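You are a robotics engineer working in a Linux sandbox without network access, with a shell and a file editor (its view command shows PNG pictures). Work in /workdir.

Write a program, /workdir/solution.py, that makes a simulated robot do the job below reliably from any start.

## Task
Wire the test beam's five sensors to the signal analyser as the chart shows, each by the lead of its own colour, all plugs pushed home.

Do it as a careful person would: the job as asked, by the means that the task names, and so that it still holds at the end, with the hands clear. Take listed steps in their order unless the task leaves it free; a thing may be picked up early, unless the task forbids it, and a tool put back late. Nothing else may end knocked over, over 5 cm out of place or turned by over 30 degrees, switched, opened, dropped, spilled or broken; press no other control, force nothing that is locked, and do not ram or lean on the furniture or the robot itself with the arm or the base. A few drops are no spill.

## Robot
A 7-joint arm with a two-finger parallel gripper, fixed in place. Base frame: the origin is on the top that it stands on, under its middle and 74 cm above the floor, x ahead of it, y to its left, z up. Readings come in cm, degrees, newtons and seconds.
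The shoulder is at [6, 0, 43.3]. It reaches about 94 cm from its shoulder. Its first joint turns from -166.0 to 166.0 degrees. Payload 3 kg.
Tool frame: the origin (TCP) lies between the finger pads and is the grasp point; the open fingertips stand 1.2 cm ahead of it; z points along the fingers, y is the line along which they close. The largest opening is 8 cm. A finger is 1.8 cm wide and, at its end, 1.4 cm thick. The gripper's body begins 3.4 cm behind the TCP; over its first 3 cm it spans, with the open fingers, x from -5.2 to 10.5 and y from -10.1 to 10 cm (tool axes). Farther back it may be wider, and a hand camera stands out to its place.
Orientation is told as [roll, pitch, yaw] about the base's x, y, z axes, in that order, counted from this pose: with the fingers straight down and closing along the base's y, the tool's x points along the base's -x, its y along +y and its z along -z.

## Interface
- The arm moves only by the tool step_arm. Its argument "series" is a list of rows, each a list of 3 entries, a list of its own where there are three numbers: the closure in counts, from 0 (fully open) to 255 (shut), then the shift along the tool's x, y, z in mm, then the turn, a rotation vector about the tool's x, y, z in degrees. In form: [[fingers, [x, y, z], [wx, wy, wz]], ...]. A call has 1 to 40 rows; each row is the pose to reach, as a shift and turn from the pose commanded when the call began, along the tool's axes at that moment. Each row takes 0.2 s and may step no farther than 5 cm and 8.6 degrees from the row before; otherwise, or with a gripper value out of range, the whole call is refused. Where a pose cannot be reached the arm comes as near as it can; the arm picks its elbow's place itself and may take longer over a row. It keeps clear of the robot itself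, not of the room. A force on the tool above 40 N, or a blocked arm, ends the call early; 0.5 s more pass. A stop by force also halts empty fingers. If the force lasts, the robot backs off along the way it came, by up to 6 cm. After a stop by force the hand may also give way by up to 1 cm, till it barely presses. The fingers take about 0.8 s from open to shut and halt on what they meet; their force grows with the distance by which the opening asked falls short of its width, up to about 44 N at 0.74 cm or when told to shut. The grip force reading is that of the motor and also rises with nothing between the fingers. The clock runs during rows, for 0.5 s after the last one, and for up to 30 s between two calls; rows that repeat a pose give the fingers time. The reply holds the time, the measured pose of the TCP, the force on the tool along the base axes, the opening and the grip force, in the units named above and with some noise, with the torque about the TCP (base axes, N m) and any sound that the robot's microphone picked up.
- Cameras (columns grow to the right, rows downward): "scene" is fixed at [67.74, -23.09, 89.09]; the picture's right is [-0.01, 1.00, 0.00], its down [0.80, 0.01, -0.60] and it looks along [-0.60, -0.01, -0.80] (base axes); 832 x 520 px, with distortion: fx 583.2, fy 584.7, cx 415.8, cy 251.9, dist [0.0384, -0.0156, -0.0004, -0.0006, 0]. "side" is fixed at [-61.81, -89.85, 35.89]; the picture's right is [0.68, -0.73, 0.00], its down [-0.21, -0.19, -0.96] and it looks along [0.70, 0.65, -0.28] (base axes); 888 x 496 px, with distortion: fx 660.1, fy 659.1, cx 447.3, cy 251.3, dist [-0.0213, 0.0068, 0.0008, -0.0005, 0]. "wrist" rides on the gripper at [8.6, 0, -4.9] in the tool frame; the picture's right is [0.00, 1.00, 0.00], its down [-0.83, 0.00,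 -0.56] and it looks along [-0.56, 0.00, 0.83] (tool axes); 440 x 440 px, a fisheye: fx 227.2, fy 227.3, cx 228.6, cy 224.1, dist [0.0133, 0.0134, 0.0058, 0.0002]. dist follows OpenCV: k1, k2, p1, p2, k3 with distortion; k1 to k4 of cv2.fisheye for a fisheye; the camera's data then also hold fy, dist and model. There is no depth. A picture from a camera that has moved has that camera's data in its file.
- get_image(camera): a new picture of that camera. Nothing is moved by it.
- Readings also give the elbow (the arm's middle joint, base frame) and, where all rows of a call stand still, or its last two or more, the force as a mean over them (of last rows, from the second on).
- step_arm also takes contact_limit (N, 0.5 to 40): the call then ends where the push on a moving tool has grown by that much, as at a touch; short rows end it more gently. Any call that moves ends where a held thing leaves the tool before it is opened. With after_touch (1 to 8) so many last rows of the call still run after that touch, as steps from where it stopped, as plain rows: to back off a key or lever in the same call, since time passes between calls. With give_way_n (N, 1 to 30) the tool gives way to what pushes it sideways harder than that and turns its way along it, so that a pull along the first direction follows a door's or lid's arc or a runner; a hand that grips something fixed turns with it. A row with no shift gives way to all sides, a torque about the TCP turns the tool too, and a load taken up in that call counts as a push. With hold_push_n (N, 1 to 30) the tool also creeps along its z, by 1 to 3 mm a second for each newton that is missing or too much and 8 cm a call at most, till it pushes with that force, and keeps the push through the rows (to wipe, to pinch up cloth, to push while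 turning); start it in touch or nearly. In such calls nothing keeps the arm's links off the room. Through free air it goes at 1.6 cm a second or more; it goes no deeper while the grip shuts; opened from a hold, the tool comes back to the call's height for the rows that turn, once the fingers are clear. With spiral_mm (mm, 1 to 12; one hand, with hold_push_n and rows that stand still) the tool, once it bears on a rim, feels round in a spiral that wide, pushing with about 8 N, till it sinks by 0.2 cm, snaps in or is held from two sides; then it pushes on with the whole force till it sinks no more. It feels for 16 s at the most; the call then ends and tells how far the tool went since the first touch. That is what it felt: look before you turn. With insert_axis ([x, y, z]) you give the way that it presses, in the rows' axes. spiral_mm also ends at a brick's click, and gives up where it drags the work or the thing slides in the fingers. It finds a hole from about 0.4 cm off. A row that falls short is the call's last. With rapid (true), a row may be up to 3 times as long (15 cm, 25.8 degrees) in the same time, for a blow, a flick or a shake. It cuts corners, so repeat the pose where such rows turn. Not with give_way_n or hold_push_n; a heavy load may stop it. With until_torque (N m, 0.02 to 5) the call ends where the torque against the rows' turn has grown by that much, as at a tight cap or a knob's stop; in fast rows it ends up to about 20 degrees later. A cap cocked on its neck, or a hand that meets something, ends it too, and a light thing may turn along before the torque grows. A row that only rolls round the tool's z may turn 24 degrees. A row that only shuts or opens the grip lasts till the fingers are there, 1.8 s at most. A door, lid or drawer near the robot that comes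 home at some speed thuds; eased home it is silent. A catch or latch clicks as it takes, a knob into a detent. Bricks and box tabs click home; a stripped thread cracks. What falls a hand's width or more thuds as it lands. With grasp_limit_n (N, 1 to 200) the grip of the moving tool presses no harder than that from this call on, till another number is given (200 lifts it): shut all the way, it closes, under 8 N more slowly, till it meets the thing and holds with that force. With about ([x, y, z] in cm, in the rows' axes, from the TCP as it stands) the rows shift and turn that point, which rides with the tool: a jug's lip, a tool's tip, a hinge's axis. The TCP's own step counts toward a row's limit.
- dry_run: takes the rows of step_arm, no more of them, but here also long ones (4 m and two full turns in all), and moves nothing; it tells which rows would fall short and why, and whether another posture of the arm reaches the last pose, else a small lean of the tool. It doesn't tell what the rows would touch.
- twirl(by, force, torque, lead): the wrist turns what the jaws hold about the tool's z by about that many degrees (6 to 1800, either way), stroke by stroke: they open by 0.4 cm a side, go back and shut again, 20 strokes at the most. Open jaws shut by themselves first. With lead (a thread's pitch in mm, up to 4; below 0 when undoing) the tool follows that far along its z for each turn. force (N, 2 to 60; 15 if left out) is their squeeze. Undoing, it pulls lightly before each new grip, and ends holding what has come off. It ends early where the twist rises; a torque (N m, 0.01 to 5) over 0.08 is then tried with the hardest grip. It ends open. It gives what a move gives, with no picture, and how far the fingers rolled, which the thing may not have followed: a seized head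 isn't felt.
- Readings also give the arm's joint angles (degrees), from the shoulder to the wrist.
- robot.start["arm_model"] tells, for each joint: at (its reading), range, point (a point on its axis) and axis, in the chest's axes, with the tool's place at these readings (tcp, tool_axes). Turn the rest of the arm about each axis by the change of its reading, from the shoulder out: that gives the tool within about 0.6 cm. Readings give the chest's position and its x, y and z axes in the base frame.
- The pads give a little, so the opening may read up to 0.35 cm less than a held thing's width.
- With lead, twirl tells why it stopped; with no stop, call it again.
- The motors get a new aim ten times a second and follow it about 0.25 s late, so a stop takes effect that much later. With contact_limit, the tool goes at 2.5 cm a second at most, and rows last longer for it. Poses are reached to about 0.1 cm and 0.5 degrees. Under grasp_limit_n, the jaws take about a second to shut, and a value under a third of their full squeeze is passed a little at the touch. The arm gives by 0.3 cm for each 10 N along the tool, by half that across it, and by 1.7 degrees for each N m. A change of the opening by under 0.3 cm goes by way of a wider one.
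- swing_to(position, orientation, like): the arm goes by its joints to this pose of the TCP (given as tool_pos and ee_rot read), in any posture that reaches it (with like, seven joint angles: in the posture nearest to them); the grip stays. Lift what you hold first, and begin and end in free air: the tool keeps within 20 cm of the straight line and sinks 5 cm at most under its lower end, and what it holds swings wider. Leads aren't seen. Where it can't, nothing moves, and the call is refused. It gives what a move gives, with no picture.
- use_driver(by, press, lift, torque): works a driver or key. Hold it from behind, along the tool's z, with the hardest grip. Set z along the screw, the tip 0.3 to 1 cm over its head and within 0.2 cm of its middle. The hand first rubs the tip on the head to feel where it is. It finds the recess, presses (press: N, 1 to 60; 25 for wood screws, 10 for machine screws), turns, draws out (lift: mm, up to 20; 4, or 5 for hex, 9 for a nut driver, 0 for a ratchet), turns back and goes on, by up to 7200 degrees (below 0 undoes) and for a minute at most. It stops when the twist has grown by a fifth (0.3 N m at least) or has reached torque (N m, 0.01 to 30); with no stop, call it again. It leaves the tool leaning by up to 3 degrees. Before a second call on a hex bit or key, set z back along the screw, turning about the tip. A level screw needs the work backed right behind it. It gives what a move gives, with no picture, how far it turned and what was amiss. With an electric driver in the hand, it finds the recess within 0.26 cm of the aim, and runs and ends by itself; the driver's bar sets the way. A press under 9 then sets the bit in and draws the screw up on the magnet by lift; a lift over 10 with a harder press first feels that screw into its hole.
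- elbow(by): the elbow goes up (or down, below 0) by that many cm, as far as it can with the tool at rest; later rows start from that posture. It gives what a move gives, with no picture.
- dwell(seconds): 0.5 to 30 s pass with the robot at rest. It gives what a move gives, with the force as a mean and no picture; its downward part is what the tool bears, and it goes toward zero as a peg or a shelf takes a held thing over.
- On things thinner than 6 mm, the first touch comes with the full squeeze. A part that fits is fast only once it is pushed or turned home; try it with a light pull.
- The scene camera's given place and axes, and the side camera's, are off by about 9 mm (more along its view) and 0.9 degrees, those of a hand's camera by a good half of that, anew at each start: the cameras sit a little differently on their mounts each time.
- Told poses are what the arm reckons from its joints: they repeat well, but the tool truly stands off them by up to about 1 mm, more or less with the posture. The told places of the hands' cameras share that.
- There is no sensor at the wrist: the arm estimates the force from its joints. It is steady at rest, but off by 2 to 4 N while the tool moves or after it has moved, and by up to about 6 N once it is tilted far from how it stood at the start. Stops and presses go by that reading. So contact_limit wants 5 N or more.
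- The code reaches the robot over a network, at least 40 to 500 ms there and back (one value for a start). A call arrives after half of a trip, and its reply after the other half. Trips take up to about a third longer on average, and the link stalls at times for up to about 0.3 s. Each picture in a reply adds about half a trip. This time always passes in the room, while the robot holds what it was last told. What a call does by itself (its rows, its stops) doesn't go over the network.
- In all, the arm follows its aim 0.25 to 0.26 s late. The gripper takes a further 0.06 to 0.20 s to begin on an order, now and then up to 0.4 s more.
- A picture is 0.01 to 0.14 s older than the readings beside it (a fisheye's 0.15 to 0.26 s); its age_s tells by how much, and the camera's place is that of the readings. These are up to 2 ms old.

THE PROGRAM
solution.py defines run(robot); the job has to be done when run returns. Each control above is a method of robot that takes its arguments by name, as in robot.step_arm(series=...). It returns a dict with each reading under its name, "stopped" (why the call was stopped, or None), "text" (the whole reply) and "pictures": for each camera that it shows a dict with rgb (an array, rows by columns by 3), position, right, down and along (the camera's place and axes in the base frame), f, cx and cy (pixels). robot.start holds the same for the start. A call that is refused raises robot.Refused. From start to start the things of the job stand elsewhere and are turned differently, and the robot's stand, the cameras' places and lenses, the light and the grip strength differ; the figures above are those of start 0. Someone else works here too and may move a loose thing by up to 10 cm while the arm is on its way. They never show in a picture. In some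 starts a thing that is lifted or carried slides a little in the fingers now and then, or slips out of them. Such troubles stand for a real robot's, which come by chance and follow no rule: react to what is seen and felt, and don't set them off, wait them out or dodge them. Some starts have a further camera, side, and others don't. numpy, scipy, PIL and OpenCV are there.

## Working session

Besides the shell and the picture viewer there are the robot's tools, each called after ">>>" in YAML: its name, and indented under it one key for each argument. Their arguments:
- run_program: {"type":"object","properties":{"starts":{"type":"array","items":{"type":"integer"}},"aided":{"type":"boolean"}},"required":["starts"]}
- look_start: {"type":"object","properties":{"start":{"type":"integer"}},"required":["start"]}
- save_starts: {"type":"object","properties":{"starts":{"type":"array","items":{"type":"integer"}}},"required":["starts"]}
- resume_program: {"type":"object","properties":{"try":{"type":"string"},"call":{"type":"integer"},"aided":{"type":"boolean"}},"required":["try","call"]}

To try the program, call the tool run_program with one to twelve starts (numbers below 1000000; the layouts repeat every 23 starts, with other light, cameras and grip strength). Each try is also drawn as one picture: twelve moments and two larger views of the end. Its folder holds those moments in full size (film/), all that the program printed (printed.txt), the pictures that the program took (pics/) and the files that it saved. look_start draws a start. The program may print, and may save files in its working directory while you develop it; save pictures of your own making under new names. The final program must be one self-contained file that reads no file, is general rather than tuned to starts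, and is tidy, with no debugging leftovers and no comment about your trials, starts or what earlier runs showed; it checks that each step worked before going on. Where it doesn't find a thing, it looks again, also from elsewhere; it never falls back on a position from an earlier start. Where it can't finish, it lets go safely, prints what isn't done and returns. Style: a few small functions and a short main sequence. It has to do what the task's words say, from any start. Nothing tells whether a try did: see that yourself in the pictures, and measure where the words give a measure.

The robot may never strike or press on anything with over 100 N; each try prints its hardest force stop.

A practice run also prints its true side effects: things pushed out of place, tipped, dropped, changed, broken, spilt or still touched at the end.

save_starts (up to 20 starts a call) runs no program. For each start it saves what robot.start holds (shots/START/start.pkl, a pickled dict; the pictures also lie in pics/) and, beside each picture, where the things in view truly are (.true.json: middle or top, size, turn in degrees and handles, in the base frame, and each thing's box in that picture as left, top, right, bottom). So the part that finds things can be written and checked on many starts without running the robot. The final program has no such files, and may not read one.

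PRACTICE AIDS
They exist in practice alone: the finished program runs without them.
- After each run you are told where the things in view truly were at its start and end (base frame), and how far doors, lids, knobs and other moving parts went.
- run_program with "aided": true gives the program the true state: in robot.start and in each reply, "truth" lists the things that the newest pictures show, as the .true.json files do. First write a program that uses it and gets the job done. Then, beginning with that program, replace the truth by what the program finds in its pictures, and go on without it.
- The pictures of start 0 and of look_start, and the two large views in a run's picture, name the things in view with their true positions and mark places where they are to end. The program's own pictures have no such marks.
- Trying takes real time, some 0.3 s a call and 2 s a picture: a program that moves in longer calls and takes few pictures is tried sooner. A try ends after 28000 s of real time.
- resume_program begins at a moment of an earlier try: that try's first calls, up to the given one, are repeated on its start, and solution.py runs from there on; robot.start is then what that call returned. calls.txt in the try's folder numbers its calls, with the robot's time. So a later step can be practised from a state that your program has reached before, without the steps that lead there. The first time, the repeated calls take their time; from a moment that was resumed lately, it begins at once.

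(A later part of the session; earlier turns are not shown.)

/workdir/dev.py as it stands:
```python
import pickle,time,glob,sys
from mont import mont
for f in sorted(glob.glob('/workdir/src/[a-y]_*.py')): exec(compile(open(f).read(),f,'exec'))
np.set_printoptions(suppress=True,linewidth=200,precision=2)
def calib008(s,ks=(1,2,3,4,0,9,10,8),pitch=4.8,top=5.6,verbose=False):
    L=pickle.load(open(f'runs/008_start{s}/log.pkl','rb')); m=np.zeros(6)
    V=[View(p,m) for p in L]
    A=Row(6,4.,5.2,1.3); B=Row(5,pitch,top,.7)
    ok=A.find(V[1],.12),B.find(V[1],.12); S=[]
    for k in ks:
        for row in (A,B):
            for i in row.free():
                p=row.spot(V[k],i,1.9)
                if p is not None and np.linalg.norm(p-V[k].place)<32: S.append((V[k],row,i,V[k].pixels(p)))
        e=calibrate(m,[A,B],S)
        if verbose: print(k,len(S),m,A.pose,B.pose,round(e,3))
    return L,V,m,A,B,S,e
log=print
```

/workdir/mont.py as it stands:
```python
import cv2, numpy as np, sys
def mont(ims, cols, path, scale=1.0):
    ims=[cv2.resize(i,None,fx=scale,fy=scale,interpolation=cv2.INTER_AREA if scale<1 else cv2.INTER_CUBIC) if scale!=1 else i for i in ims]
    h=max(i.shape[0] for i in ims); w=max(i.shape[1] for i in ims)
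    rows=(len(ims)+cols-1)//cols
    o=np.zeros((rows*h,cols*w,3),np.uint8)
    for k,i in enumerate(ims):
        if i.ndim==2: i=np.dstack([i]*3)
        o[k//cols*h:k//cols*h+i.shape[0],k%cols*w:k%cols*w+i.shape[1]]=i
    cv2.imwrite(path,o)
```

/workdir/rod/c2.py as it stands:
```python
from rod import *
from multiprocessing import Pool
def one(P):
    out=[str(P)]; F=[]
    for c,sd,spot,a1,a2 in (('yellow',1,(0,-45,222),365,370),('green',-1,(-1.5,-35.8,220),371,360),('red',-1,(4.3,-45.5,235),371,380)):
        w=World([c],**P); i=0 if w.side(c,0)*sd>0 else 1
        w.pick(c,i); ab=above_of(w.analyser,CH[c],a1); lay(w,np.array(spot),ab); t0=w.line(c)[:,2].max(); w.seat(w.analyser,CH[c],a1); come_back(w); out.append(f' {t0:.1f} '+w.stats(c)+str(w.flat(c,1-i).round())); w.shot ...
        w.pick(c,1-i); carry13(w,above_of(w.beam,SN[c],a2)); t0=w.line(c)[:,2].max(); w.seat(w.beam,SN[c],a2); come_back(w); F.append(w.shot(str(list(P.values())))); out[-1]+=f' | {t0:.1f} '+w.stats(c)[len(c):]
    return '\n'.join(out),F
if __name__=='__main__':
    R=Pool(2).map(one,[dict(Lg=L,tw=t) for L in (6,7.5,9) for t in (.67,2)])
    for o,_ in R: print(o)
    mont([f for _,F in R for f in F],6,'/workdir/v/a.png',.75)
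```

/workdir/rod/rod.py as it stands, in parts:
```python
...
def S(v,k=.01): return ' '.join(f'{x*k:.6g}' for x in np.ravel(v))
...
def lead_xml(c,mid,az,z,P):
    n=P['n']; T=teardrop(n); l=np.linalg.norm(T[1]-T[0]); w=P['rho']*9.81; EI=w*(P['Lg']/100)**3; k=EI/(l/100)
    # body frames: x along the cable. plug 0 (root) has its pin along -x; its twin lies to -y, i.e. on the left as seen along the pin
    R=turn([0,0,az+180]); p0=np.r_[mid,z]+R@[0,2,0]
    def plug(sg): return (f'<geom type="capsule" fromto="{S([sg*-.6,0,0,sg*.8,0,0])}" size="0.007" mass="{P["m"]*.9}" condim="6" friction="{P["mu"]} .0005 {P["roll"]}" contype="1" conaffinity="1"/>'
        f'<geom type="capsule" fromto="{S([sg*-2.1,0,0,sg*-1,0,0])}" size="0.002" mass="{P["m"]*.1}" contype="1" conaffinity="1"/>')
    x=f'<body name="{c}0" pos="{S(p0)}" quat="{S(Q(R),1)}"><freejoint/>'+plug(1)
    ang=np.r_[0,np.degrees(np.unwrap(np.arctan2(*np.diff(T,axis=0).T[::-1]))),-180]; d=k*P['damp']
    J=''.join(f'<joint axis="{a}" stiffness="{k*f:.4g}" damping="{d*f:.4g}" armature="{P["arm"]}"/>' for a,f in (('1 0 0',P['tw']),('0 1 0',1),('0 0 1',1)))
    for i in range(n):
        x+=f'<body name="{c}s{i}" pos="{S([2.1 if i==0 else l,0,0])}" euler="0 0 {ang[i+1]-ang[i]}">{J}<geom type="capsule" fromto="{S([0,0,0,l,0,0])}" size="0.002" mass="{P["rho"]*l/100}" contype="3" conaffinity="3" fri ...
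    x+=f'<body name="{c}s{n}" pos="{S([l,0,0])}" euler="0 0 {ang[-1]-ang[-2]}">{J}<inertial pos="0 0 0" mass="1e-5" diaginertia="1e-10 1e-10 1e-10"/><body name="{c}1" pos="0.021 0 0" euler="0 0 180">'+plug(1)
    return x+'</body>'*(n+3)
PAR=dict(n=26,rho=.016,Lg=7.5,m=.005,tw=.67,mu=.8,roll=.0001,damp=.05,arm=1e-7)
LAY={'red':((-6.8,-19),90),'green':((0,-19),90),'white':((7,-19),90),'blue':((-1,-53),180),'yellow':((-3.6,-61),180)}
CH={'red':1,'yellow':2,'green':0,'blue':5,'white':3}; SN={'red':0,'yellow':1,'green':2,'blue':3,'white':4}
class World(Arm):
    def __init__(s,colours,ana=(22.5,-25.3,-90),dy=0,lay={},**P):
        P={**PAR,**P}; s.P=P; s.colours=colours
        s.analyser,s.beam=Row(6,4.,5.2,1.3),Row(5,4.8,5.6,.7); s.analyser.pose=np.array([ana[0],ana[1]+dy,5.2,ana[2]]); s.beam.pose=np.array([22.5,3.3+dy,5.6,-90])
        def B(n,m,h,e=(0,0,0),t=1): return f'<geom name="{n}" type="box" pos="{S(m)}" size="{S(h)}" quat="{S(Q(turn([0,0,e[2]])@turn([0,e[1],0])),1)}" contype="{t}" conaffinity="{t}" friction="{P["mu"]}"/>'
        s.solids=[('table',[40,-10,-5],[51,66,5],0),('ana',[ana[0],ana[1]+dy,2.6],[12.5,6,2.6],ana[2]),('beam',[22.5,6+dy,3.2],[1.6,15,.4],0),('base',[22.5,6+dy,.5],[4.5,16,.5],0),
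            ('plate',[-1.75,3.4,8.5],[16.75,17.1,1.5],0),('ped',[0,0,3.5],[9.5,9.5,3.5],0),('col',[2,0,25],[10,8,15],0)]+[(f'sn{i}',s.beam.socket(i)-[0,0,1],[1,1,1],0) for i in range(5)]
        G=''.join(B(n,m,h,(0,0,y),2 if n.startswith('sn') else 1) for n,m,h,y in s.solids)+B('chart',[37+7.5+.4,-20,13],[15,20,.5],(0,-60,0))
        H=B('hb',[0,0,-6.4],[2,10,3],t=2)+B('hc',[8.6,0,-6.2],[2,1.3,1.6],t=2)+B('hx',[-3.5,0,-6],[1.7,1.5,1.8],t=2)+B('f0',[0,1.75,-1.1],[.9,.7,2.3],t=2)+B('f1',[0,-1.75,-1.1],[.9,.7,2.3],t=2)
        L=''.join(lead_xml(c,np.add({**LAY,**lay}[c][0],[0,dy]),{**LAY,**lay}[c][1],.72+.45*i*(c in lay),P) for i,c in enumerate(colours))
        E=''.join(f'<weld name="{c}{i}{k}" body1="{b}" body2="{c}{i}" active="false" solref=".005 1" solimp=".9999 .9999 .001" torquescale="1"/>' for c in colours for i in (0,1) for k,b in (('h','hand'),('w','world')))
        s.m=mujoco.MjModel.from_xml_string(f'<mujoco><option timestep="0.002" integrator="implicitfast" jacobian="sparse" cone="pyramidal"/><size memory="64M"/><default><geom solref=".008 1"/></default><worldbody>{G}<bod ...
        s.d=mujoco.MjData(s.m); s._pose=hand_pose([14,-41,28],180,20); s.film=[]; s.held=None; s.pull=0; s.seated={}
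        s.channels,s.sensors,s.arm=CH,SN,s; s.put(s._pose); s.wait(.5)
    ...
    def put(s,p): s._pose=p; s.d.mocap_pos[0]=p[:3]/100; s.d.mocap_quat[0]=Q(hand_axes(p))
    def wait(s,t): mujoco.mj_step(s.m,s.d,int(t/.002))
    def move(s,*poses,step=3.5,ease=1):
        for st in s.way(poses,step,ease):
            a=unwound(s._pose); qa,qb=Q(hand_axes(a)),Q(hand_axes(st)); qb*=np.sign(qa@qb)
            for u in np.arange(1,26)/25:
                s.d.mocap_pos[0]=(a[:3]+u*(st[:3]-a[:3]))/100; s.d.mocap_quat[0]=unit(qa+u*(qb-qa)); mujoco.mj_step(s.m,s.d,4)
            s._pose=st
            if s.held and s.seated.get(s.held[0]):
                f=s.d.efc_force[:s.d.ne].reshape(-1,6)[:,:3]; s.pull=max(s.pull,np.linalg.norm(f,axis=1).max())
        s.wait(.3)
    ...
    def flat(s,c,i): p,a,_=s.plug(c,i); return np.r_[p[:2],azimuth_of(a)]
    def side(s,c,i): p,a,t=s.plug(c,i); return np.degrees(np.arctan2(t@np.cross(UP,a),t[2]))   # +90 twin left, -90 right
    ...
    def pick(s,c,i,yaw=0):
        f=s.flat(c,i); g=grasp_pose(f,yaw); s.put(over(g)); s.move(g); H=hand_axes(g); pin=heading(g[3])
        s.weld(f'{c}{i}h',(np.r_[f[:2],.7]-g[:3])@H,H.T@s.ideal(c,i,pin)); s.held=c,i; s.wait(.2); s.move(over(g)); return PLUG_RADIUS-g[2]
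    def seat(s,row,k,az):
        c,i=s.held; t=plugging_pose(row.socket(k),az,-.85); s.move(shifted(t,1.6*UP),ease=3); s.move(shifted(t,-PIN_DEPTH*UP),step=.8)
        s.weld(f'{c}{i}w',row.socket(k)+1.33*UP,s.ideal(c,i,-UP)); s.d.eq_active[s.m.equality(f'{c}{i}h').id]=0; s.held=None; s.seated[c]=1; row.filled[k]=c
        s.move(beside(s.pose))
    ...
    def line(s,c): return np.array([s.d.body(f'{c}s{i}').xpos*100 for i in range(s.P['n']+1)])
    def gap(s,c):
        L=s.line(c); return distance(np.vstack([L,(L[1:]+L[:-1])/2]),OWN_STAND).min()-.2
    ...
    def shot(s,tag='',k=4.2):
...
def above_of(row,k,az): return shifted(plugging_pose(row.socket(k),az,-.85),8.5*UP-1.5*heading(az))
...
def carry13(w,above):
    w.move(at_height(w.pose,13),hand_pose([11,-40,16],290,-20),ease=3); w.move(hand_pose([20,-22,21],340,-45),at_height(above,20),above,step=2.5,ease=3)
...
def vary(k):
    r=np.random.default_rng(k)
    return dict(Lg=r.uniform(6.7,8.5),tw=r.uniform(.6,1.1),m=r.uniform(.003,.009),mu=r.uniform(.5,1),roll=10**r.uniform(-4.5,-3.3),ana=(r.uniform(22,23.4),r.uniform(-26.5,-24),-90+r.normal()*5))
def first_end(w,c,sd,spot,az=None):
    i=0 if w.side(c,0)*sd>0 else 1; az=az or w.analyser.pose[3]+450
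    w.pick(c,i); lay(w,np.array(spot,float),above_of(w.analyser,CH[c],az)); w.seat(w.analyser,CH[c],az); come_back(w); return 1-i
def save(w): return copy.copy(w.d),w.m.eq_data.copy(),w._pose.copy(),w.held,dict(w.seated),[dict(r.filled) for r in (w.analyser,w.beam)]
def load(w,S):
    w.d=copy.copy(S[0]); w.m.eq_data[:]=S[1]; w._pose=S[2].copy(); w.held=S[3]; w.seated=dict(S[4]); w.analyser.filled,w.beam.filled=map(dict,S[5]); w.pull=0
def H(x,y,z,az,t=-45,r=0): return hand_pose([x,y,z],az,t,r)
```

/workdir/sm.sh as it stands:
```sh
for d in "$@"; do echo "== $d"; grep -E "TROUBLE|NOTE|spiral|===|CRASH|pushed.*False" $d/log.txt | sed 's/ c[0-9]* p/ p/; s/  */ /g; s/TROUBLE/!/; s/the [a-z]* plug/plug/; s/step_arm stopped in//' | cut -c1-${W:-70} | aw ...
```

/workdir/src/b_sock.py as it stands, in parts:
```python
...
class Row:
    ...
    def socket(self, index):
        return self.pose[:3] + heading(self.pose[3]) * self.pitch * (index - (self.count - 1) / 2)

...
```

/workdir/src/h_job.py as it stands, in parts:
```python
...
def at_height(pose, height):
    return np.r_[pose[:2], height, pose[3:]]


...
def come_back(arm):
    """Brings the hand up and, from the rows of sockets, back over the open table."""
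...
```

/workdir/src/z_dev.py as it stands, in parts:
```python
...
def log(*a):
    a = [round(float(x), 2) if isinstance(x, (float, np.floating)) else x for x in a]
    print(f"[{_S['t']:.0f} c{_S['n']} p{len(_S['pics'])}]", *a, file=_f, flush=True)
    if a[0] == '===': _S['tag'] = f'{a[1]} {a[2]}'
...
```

View /workdir/v/a.png

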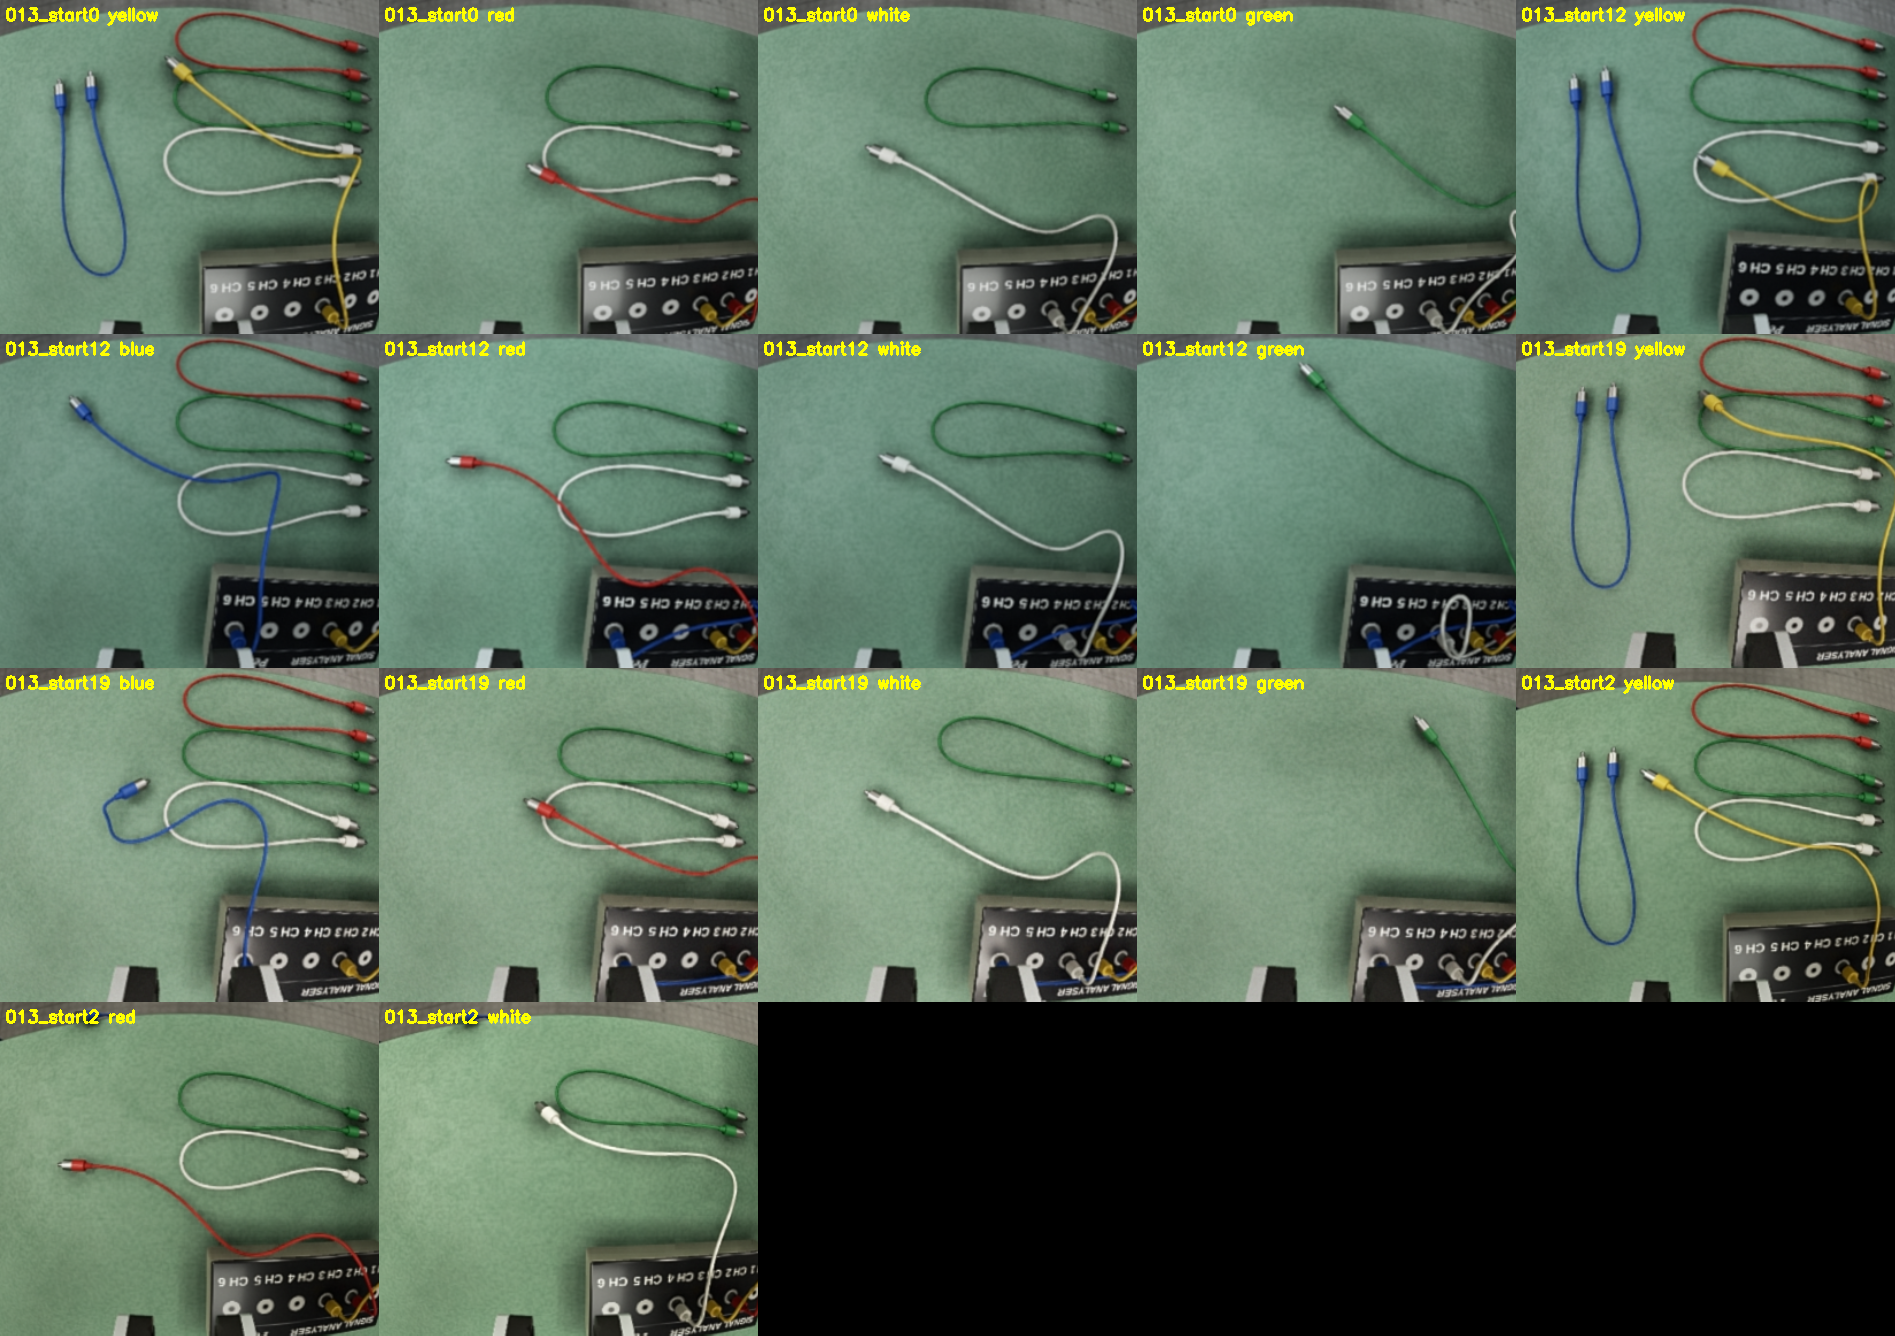

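```bash
cd /workdir && W=45 N=900 sh sm.sh runs/013_start19 runs/014_start0 && python - <<'E'
import pickle,cv2,numpy as np
from mont import mont
L=pickle.load(open('runs/013_start19/log.pkl','rb')); I=[]
for p in L:
    if 'blue' in p['tag'] and p['cam']=='wrist':
        i=cv2.resize(p['rgb'][20:400,30:420,::-1],None,fx=.8,fy=.8); cv2.putText(i,p['tag'],(5,20),0,.55,(0,255,255),2); I.append(i)
mont(I[:18],6,'v/a.png')
E
```

```text
== runs/013_start19
[36 p6] === yellow 0 | [100 p11] === yellow 0 | [164 p16] === blue 0 | [198 p18] ! a pose is out of reach | [212 p19] === blue 1 | [255 p21] ! a pose is out of reach | [269 p22] === blue 2 | [310 p24] ! a pose is out of reach | [324 p25] === blue 3 | [342 p26] ! a pose is out of reach | [343 p27] === blue 4 | [361 p28] ! a pose is out of reach | [362 p29] === blue 5 | [436 p34] === blue 5 | [493 p38] pushed [ 0.25 -0.05 -0.94] [3.0, 0. | [511 p38] spiral [ 0.35 -0.05 -0.96] t: 511.4 | [520 p38] pushed [ 0.06 -0.01 -0.44] [0.4, 0. | [528 p38] NOTE  row 2: it sank and bears agai | [528 p38] spiral [-0.43 -0.05 -1.1 ] t: 528.3 | [536 p38] pushed [ 0.09 -0.08 -0.44] [3.3, 0. | [546 p38] NOTE  row 2: it sank and bears agai | [546 p38] spiral [ 0.66 -0.08 -1.31] t: 546.4 | [554 p39] === red 0 | [622 p44] === red 0 | [667 p48] pushed [ 0.03 0.04 -0.41] [1.4, 1.6 | [674 p48] NOTE  row 2: it sank
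== runs/014_start0
[36 p6] === yellow 0 | [98 p11] === yellow 0 | [133 p14] NOTE step_arm None ['heard: pop'] | [173 p17] === yellow 0 | [241 p23] === blue 0 | [303 p28] === blue 0 | [370 p34] === red 0 | [436 p39] === red 0 | [496 p45] === white 0 | [561 p50] === white 0 | [620 p55] pushed [ 0.06 -0.02 -0.62] [-1.3, 2 | [630 p55] NOTE  row 2: it sank and bears agai | [630 p55] spiral [ 0.17 0. -0.72] t: 629.9 | [637 p55] pushed [ 0.06 -0.03 -0.08] [-1.0, 1 | [644 p55] NOTE  row 2: it sank and bears agai | [644 p55] spiral [-0.28 0.13 -0.62] t: 644.3 | [652 p55] pushed [ 0.12 -0. -0.1 ] [-1.5, 0.3 | [660 p55] NOTE  row 2: it sank and bears agai | [660 p55] spiral [-0.53 0.22 -1.04] t: 659.5 | [661 p55] ! plug did not go into its socket | [681 p56] === white 1 | [701 p58] ! plug is not where it was | [703 p59] === white 2 | [716 p61] ! plug is not where it was | [718 p62] === white 3 | [744 p63] NOTE step_a
```

View /workdir/v/a.png

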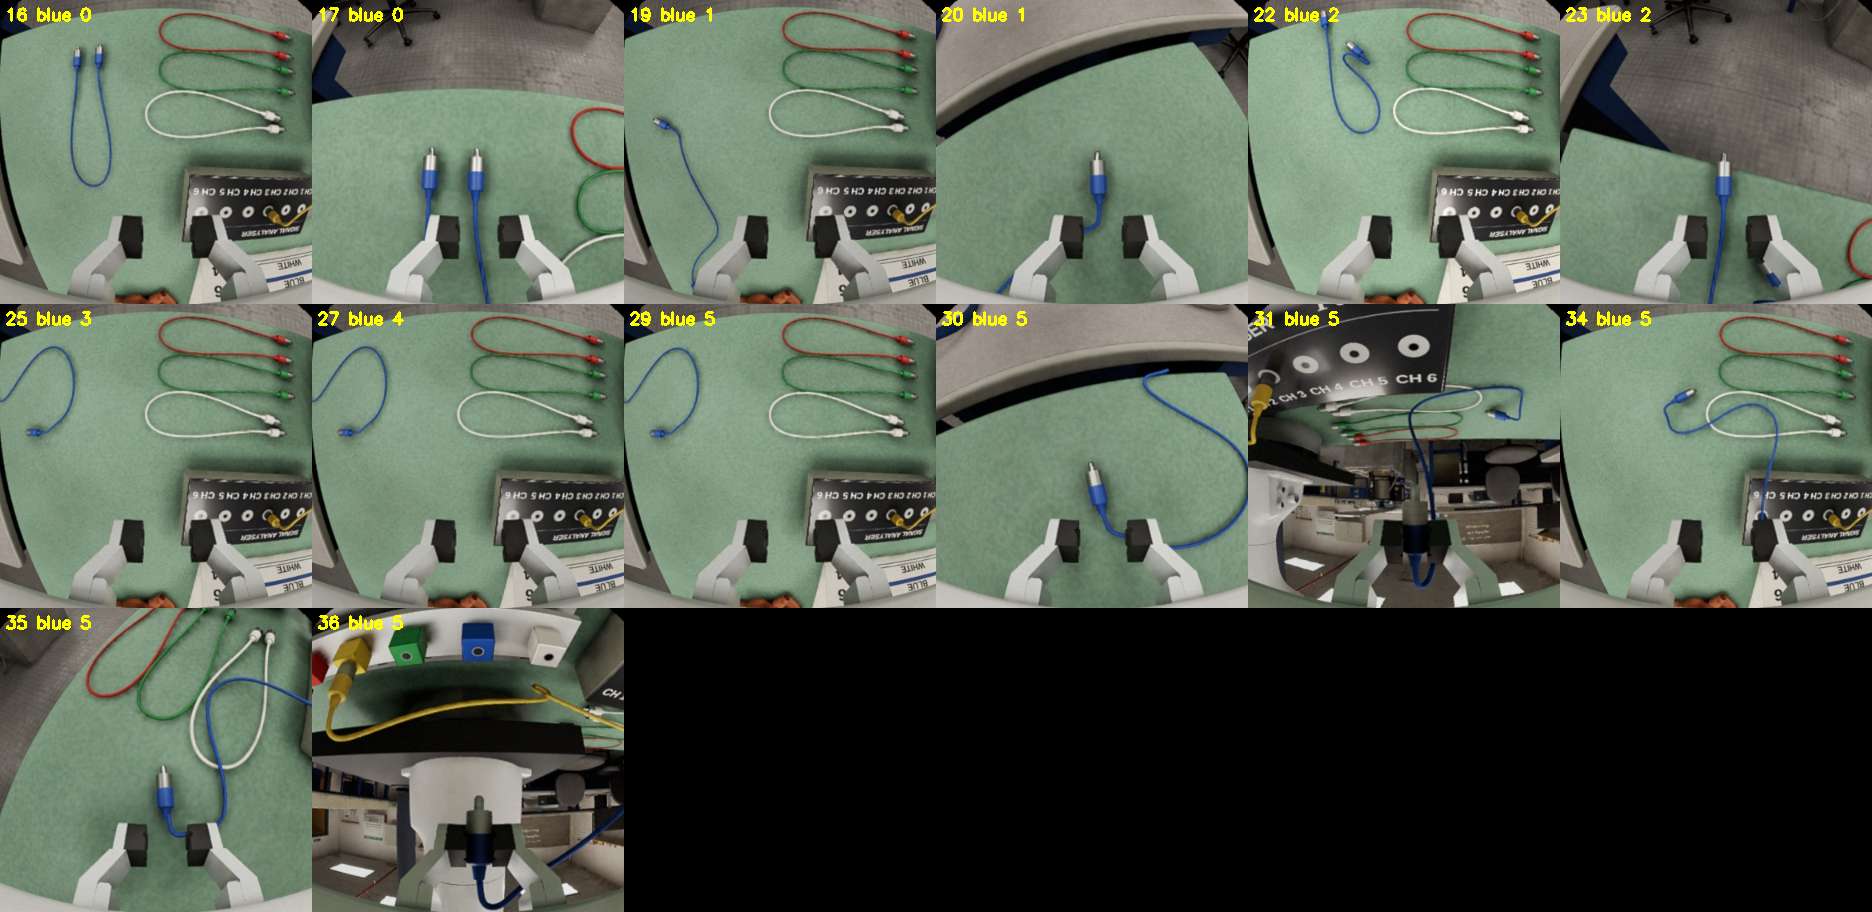

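```bash
cd /workdir/rod && python - <<'E'
t=open('rod.py').read()
def sub(a,b):
    global t
    assert t.count(a)==1,a; t=t.replace(a,b)
sub("sg*-.6,0,0,sg*.8,0,0","sg*-.55,0,0,sg*.8,0,0")
sub('''    J=''.join(f'<joint axis="{a}" stiffness="{k*f:.4g}" damping="{d*f:.4g}" armature="{P["arm"]}"/>' for a,f in (('1 0 0',P['tw']),('0 1 0',1),('0 0 1',1)))''',
'''    Jf=lambda g:''.join(f'<joint axis="{a}" stiffness="{g*k*f:.4g}" damping="{g*d*f:.4g}" armature="{P["arm"]*g}"/>' for a,f in (('1 0 0',P['tw']),('0 1 0',1),('0 0 1',1)))''')
sub("{ang[i+1]-ang[i]}\">{J}<geom","{ang[i+1]-ang[i]}\">{Jf(P['g'] if i==0 else 1)}<geom")
sub("{ang[-1]-ang[-2]}\">{J}<inertial","{ang[-1]-ang[-2]}\">{Jf(P['g'])}<inertial")
sub("damp=.05,","damp=.05,g=8,y=35,")
sub("mujoco.mj_step(s.m,s.d,4)\n","mujoco.mj_step(s.m,s.d,4)\n                if u*25%5<.01: s.set()\n")
sub("    def wait(s,t):","""    def set(s):
        e=s.d.qpos[s.bend]-s.m.qpos_spring[s.bend]; n=np.linalg.norm(e,axis=1,keepdims=True)+1e-9
        s.m.qpos_spring[s.bend]+=.3*e*np.maximum(1-np.radians(s.P['y'])/n,0)
    def wait(s,t):""")
sub("s.d=mujoco.MjData(s.m);","s.d=mujoco.MjData(s.m); s.bend=s.m.jnt_qposadr[s.m.jnt_type==3].reshape(-1,3)[:,1:];")
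sub("[dict(r.filled) for r in (w.analyser,w.beam)]\n","[dict(r.filled) for r in (w.analyser,w.beam)],w.m.qpos_spring.copy()\n")
sub("w.pull=0\ndef H","w.pull=0; w.m.qpos_spring[:]=S[6]\ndef H")
sub("f=s.d.efc_force[:s.d.ne].reshape(-1,6)[:,:3]; s.pull=max(s.pull,np.linalg.norm(f,axis=1).max())","e=s.m.equality(f'{s.held[0]}{s.held[1]}h').id; f=s.d.efc_force[:s.d.ne][s.d.efc_id[:s.d.ne]==e][:3]; s.pull=max(s.pull,np.linalg.norm(f))")
open('rod.py','w').write(t)
t=open('c2.py').read()
sub("[dict(Lg=L,tw=t) for L in (6,7.5,9) for t in (.67,2)]","[dict(Lg=L,y=y) for L in (6.5,7.5,8.5) for y in (18,30)]")
sub("w.shot(str(list(P.values())))\n","F.append(w.shot(str(list(P.values()))))\n")
open('c2.py','w').write(t)
E
time python c2.py
```

```text
{'Lg': 6.5, 'y': 18}
 19.8 yellow centre [ 14.  -28.7   2.6] top 10.4 x 6.0..22.5 gap 11.4[   5.  -43. -122.] | 20.2  centre [21.1 -7.6  6.1] top 10.8 x 19.5..22.5 gap 5.3
 19.8 green centre [ 11.3 -20.    2.8] top 10.4 x -2.7..22.5 gap 0.6[  -4.  -33. -136.] | 20.2  centre [19.9 -7.2  4.9] top 10.8 x 15.1..22.5 gap 3.8
 19.8 red centre [ 14.7 -27.5   2.6] top 10.4 x 8.9..22.5 gap 4.1[   8.  -48. -104.] | 20.2  centre [21.6 -3.6  5.7] top 10.8 x 19.8..23.1 gap 5.8
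{'Lg': 6.5, 'y': 30}
 19.8 yellow centre [ 13.8 -29.1   2.7] top 10.4 x 5.9..22.5 gap 11.6[   5.  -43. -122.] | 20.2  centre [20.9 -7.8  6.9] top 10.8 x 19.5..22.5 gap 5.0
 19.8 green centre [ 11.  -20.6   3.3] top 10.4 x -2.2..22.5 gap 0.9[  -4.  -33. -135.] | 20.2  centre [17.5 -9.3  8. ] top 10.8 x 11.1..22.5 gap 0.0
 19.8 red centre [ 14.2 -28.    3.1] top 10.4 x 7.8..22.5 gap 6.1[   7.  -47. -104.] | 20.2  centre [19.5 -3.6  6. ] top 10.7 x 16.1..22.5 gap 3.5
{'Lg': 7.5, 'y': 18}
 19.8 yellow centre [ 13.5 -29.    2.7] top 10.4 x 5.9..22.5 gap 11.4[   5.  -43. -121.] | 20.2  centre [21.6 -8.   7.1] top 10.8 x 20.0..22.9 gap 5.4
 19.8 green centre [ 11.4 -20.6   3. ] top 10.4 x -1.3..22.5 gap 0.0[  -3.  -35. -132.] | 20.2  centre [17.7 -9.1  8.1] top 10.8 x 11.3..22.5 gap -0.0
 19.8 red centre [ 14.  -27.5   2.9] top 10.4 x 7.4..22.5 gap 4.8[   7.  -47. -107.] | 20.5  centre [19.1 -3.2  6.7] top 11.1 x 15.8..22.5 gap 2.0
{'Lg': 7.5, 'y': 30}
 19.8 yellow centre [ 12.8 -29.4   3.2] top 10.4 x 5.1..22.5 gap 11.5[   4.  -44. -122.] | 20.2  centre [20.4 -7.4  7. ] top 10.8 x 18.5..22.5 gap 4.7
 19.8 green centre [ 11.2 -21.4   3.7] top 10.4 x -0.2..22.5 gap 1.8[  -2.  -36. -130.] | 20.6  centre [16.8 -9.2  8.9] top 11.4 x 10.3..22.5 gap 0.0
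 19.8 red centre [ 13.1 -27.1   3.6] top 10.4 x 5.9..22.5 gap 6.3[   5.  -45. -112.] | 20.6  centre [18.6 -4.1  7.9] top 11.2 x 14.9..22.5 gap 0.0
{'Lg': 8.5, 'y': 18}
 19.8 yellow centre [ 12.2 -29.2   3.7] top 10.4 x 5.2..22.5 gap 11.2[   4.  -44. -120.] | 20.2  centre [20.5 -8.   7.4] top 10.8 x 19.6..22.5 gap 4.6
 19.8 green centre [ 11.7 -21.4   3.4] top 10.4 x 0.9..22.5 gap 0.3[  -1.  -37. -133.] | 20.7  centre [17.3 -9.   8.6] top 11.4 x 10.8..22.5 gap 0.0
 19.8 red centre [ 13.2 -26.8   3.4] top 10.4 x 6.0..22.5 gap 5.1[   5.  -45. -117.] | 20.7  centre [18.5 -3.6  7.6] top 11.3 x 14.7..22.5 gap 0.0
{'Lg': 8.5, 'y': 30}
 19.8 yellow centre [ 11.3 -29.    3.9] top 10.4 x 3.0..22.5 gap 11.1[   2.  -44. -123.] | 20.2  centre [19.9 -7.4  8.1] top 10.8 x 17.7..22.5 gap 3.5
 19.8 green centre [ 11.2 -21.3   3.9] top 10.4 x 1.3..22.5 gap 1.9[   0.  -37. -128.] | 20.9  centre [15.6 -7.  11.8] top 15.8 x 8.2..22.5 gap -1.0
 19.8 red centre [ 11.7 -24.8   4. ] top 10.5 x 2.8..22.5 gap 5.7[   2.  -40. -124.] | 21.1  centre [18.2 -3.9 11. ] top 13.5 x 14.2..22.5 gap 0.0
real	1m16.674s
user	2m29.795s
sys	0m0.177s
```

View /workdir/v/a.png

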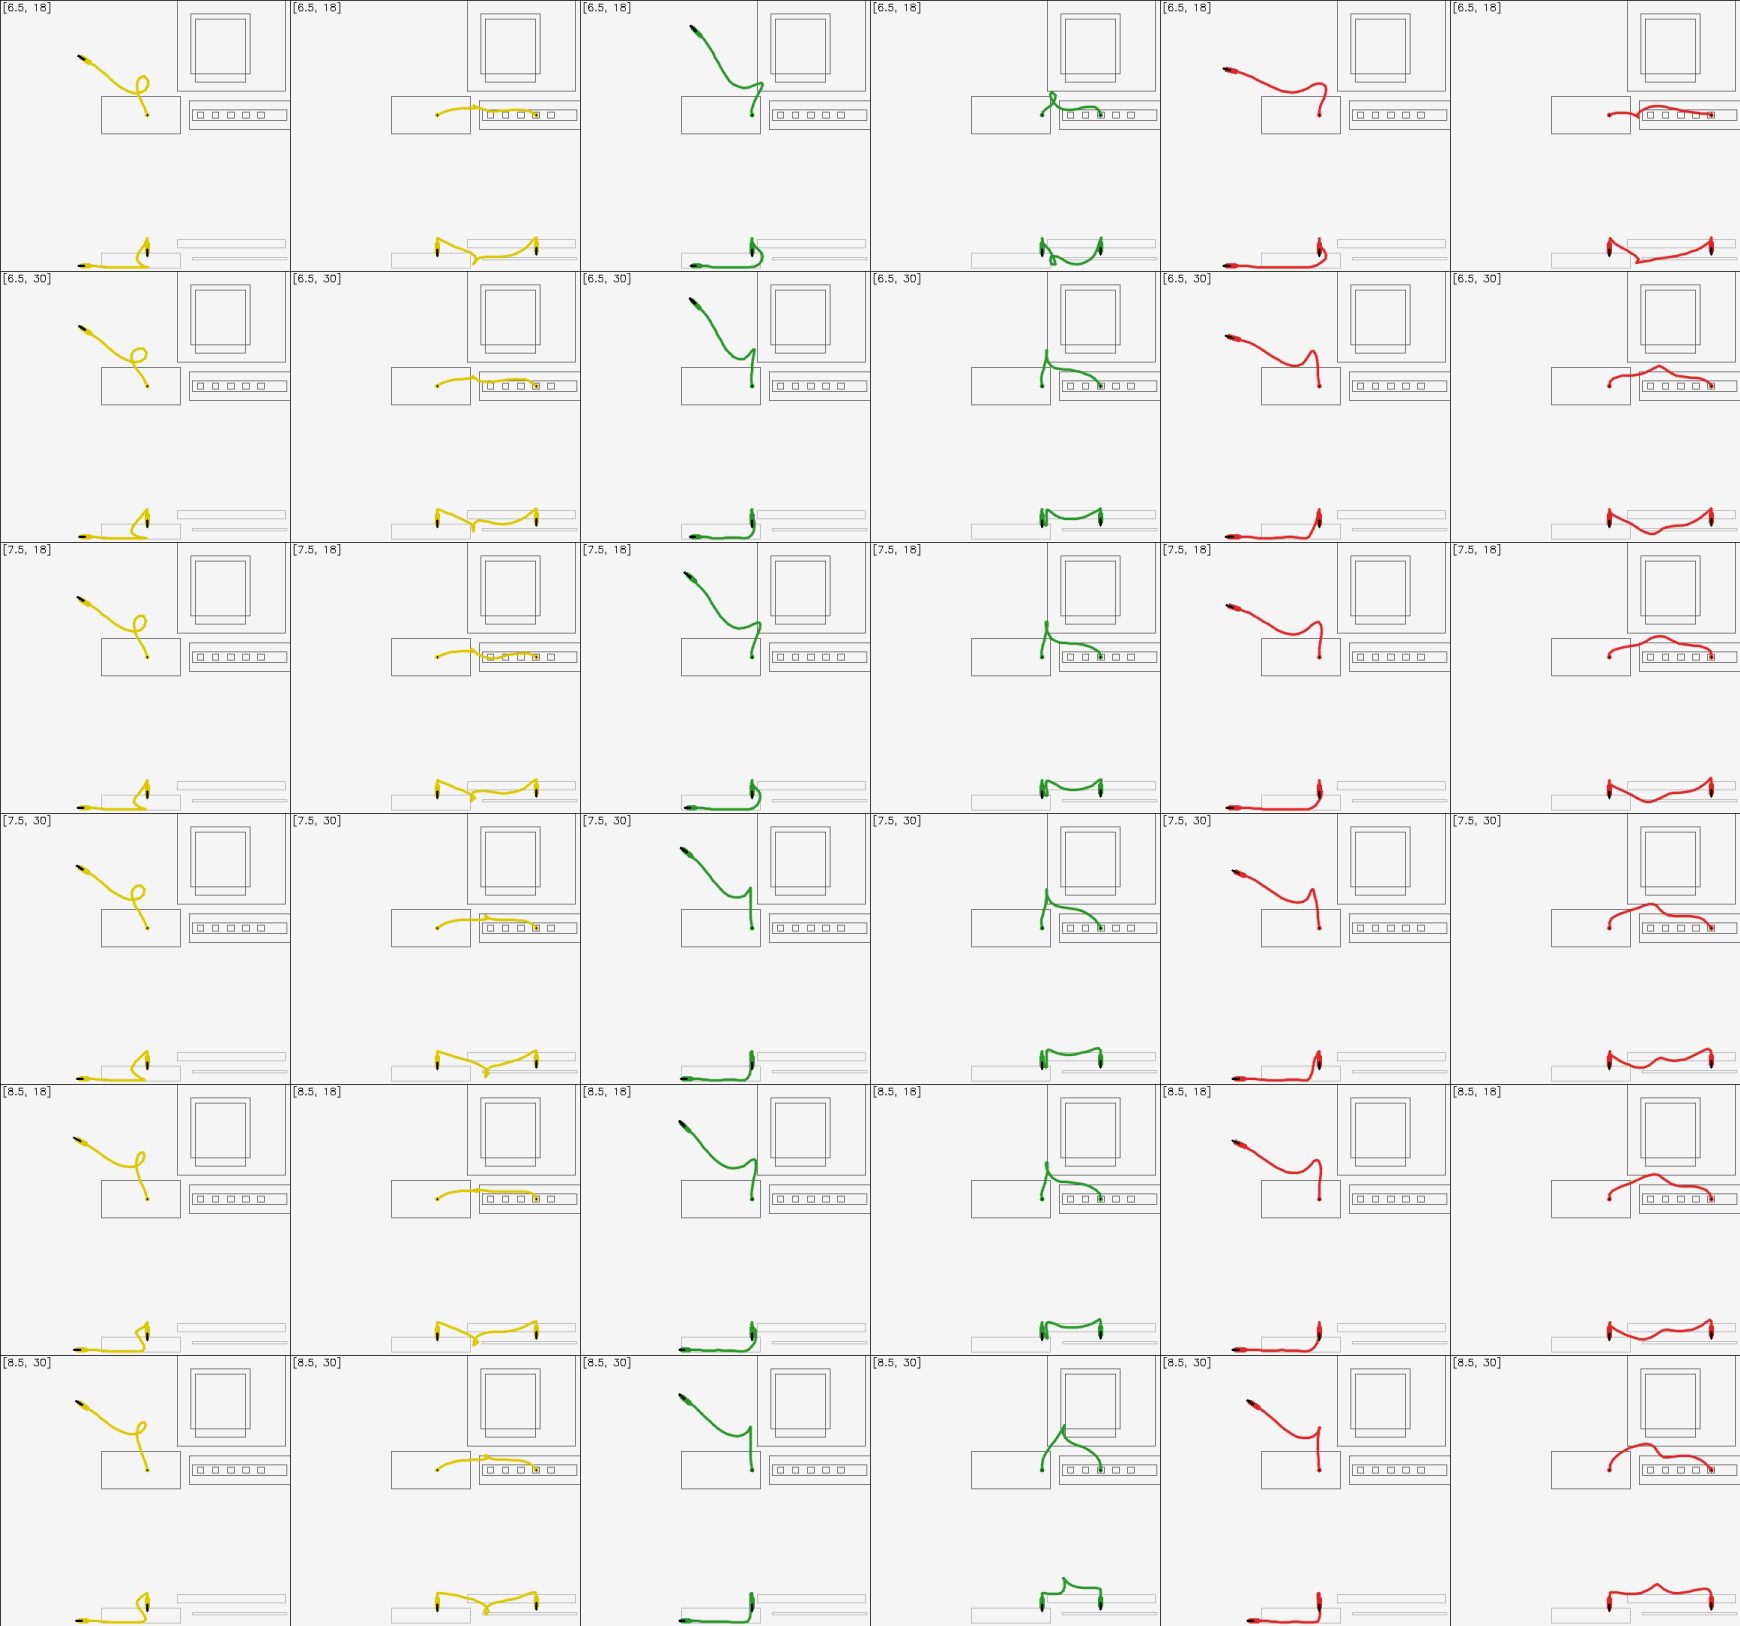

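```bash
cd /workdir/rod && sed -i 's/dict(Lg=r.uniform(6.7,8.5),/dict(Lg=r.uniform(7.5,9),y=r.uniform(22,36),/' rod.py && cat > c4.py <<'E'
from rod import *
def v1(w,A,ab): carry13(w,ab)
def v2(w,A,ab): w.move(at_height(w.pose,13),H(11,A[1]-25,16,290,-20),H(28,A[1]-21,17,320),H(34,A[1]-7,20,335),H(32,ab[1]-7,18,345),ab,step=2.5,ease=3)
def v3(w,A,ab): w.move(at_height(w.pose,20),H(12,A[1]-17,32,300,-20),H(24,A[1]-7,38,335),H(36,A[1]+3,34,345),H(36,ab[1]-6,24,345),ab,step=2.5,ease=3)
def v4(w,A,ab): w.move(at_height(w.pose,13),H(11,-40,16,290,-20),H(20,-22,21,340),H(24,A[1]+15,22,360),H(24,A[1]+34,17,365),ab,step=2.5,ease=3)
def v5(w,A,ab): w.move(at_height(w.pose,13),H(11,-40,16,290,-20),H(20,-22,21,340),H(26,A[1]+15,24,360),H(34,A[1]+32,19,365),ab,step=2.5,ease=3)
V=[v1,v2,v3,v4,v5]
SPOT={'green':(0,-38,222),'white':(3,-48,228),'red':(2,-44,230),'yellow':(2,-46,228),'blue':(-2,-54,218)}
def one(a):
    c,sd,k=a; w=World([c],**vary(k)); j=first_end(w,c,sd,SPOT[c]); o=f'{c[0]}{"RxL"[sd+1]}{k} {w.flat(c,j).round()} {w.side(c,j):4.0f}'; w.shot(o); w.pick(c,j); S=save(w)
    for v in V:
        load(w,S); v(w,w.analyser.socket(CH[c]),above_of(w.beam,SN[c],360)); w.seat(w.beam,SN[c],360); come_back(w); L=w.line(c); t=f'{w.gap(c):4.1f} x{L[:,0].mean():.0f} F{w.pull:.1f}'; o+=' | '+t; w.shot(v.__name__+t)
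    return o,w.film
if __name__=='__main__':
    J=[(c,sd,k) for c in sys.argv[1:] for sd in (1,-1) for k in range(5)]
    R=Pool(2).map(one,J,1)
    for o,_ in R: print(o)
    pickle.dump(dict(zip(J,R)),open('c4.pkl','wb'))
E
time python c4.py green white red
```

```text
gL0 [   1.  -32. -132.]  -65 | -0.6 x17 F0.1 |  3.1 x23 F0.1 |  1.6 x18 F0.1 |  0.2 x17 F0.1 |  0.0 x17 F0.1
gL1 [  -1.  -38. -126.]  -39 | -0.5 x17 F0.2 |  3.5 x21 F0.2 |  1.2 x18 F0.2 |  0.5 x18 F0.2 |  0.4 x18 F0.2
gL2 [   4.  -40. -111.]   86 | -0.9 x15 F0.1 |  4.1 x23 F0.1 | -0.0 x16 F0.1 | -0.5 x17 F0.1 |  0.1 x16 F0.1
gL3 [  8. -41. -99.]   79 | -0.8 x16 F0.2 | -0.9 x16 F0.2 | -0.0 x20 F0.2 | -0.6 x17 F0.1 | -0.0 x16 F0.2
gL4 [   1.  -31. -132.]  -45 | -0.5 x18 F0.1 |  2.5 x19 F0.1 |  2.4 x20 F0.2 |  0.0 x18 F0.2 |  0.1 x18 F0.2
gR0 [  -1.  -30. -129.]  -93 | -0.0 x17 F0.1 |  2.1 x22 F0.2 | -0.0 x18 F0.1 |  0.0 x18 F0.1 | -0.0 x18 F0.1
gR1 [   0.  -39. -124.]  -56 | -1.0 x16 F0.2 |  3.8 x21 F0.2 |  0.0 x17 F0.2 | -0.5 x18 F0.2 |  0.0 x17 F0.2
gR2 [  -0.  -35. -127.]  -68 | -0.0 x17 F0.1 |  3.6 x21 F0.1 |  0.0 x18 F0.1 | -0.0 x18 F0.1 | -1.0 x17 F0.1
gR3 [   3.  -38. -119.]  -67 |  0.0 x18 F0.2 |  4.8 x23 F0.2 |  2.9 x19 F0.2 |  4.5 x20 F0.2 |  5.9 x22 F0.2
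gR4 [  -0.  -30. -130.]  -49 | -0.0 x18 F0.1 |  3.8 x23 F0.2 |  2.5 x19 F0.1 |  2.7 x19 F0.1 |  2.6 x19 F0.1
wL0 [   3.  -43. -128.]  -78 |  2.2 x18 F0.1 |  4.0 x22 F0.1 |  2.2 x18 F0.1 |  0.7 x17 F0.1 |  0.4 x17 F0.1
wL1 [   2.  -49. -123.]  -56 |  1.6 x18 F0.2 |  3.8 x22 F0.2 |  0.6 x20 F0.2 |  1.4 x18 F0.2 |  1.3 x18 F0.2
wL2 [   1.  -48. -127.]  -63 |  1.2 x18 F0.1 |  4.3 x22 F0.1 |  0.6 x18 F0.1 |  1.0 x17 F0.1 | -0.0 x19 F0.1
wL3 [   2.  -52. -122.]  -46 |  3.1 x20 F0.2 |  4.6 x23 F0.2 |  4.8 x25 F0.2 |  1.9 x20 F0.2 |  2.0 x20 F0.2
wL4 [   3.  -41. -128.]  -71 |  2.8 x19 F0.1 |  2.6 x19 F0.1 |  2.2 x19 F0.2 |  0.7 x18 F0.2 |  0.8 x18 F0.2
wR0 [  -0.  -43. -130.]  -75 |  0.3 x17 F0.1 |  4.9 x22 F0.2 |  0.8 x17 F0.1 |  0.3 x17 F0.1 |  0.2 x17 F0.1
wR1 [   2.  -51. -122.]  -56 |  0.0 x16 F0.2 |  4.0 x22 F0.2 |  0.0 x19 F0.2 |  0.4 x19 F0.2 |  0.9 x17 F0.2
wR2 [   2.  -47. -124.]  -70 |  1.3 x17 F0.1 |  3.5 x21 F0.1 |  1.6 x17 F0.1 |  1.2 x17 F0.1 |  0.9 x17 F0.1
wR3 [   4.  -52. -115.]  -66 |  1.7 x17 F0.2 |  3.9 x22 F0.2 |  1.8 x17 F0.2 |  2.9 x18 F0.2 |  3.4 x21 F0.2
wR4 [   0.  -43. -131.]  -51 |  1.0 x17 F0.1 |  6.3 x23 F0.3 |  1.0 x17 F0.1 |  1.0 x17 F0.1 |  1.0 x17 F0.1
rL0 [   3.  -38. -125.]  -68 |  4.8 x21 F0.1 |  6.0 x24 F0.2 |  2.0 x20 F0.1 |  4.5 x20 F0.1 |  4.3 x20 F0.1
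rL1 [   2.  -44. -121.]  -40 |  2.4 x20 F0.2 |  5.4 x24 F0.2 |  2.4 x20 F0.2 |  2.5 x20 F0.2 |  2.6 x20 F0.2
rL2 [  5. -46. -94.]   47 |  0.4 x18 F0.1 |  5.7 x22 F0.1 | -0.0 x18 F0.1 |  3.7 x19 F0.1 |  3.9 x19 F0.1
rL3 [ 10. -46. -92.]   79 |  4.4 x20 F0.2 |  4.6 x21 F0.2 |  4.6 x20 F0.2 |  4.4 x20 F0.2 |  4.4 x20 F0.2
rL4 [   3.  -36. -125.]  -51 |  4.5 x21 F0.2 |  4.1 x21 F0.2 |  5.4 x22 F0.1 |  4.4 x21 F0.2 |  4.7 x21 F0.2
rR0 [   1.  -37. -126.]  -74 | -0.0 x19 F0.1 |  5.2 x22 F0.3 | -0.0 x19 F0.1 | -0.0 x19 F0.1 | -0.0 x19 F0.1
rR1 [   3.  -45. -116.]  -63 |  0.0 x18 F0.2 |  4.5 x22 F0.3 |  3.2 x19 F0.2 |  0.0 x19 F0.2 |  2.8 x19 F0.2
rR2 [   2.  -41. -121.]  -68 |  3.2 x20 F0.1 |  5.0 x22 F0.2 |  3.7 x21 F0.1 |  3.2 x20 F0.1 |  3.2 x20 F0.1
rR3 [   6.  -44. -111.]  -66 |  4.9 x21 F0.2 |  5.4 x23 F0.2 |  3.6 x21 F0.2 |  5.0 x21 F0.2 |  5.0 x21 F0.2
rR4 [   2.  -37. -127.]  -49 |  3.0 x20 F0.1 |  6.7 x24 F0.3 |  2.9 x20 F0.1 |  2.8 x20 F0.1 |  2.7 x20 F0.1
real	4m51.930s
user	9m35.143s
sys	0m0.416s
```

```bash
cd /workdir/rod && python - <<'E'
import pickle,sys; sys.path.insert(0,'..')
from mont import mont
R=pickle.load(open('c4.pkl','rb'))
mont([r[1][2][:, 70:] [[*range(0,16),*range(70,215),*range(290,361)]] for r in R.values()],5,'../v/a.png',1.0)
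E
```

```text
(no output)
```

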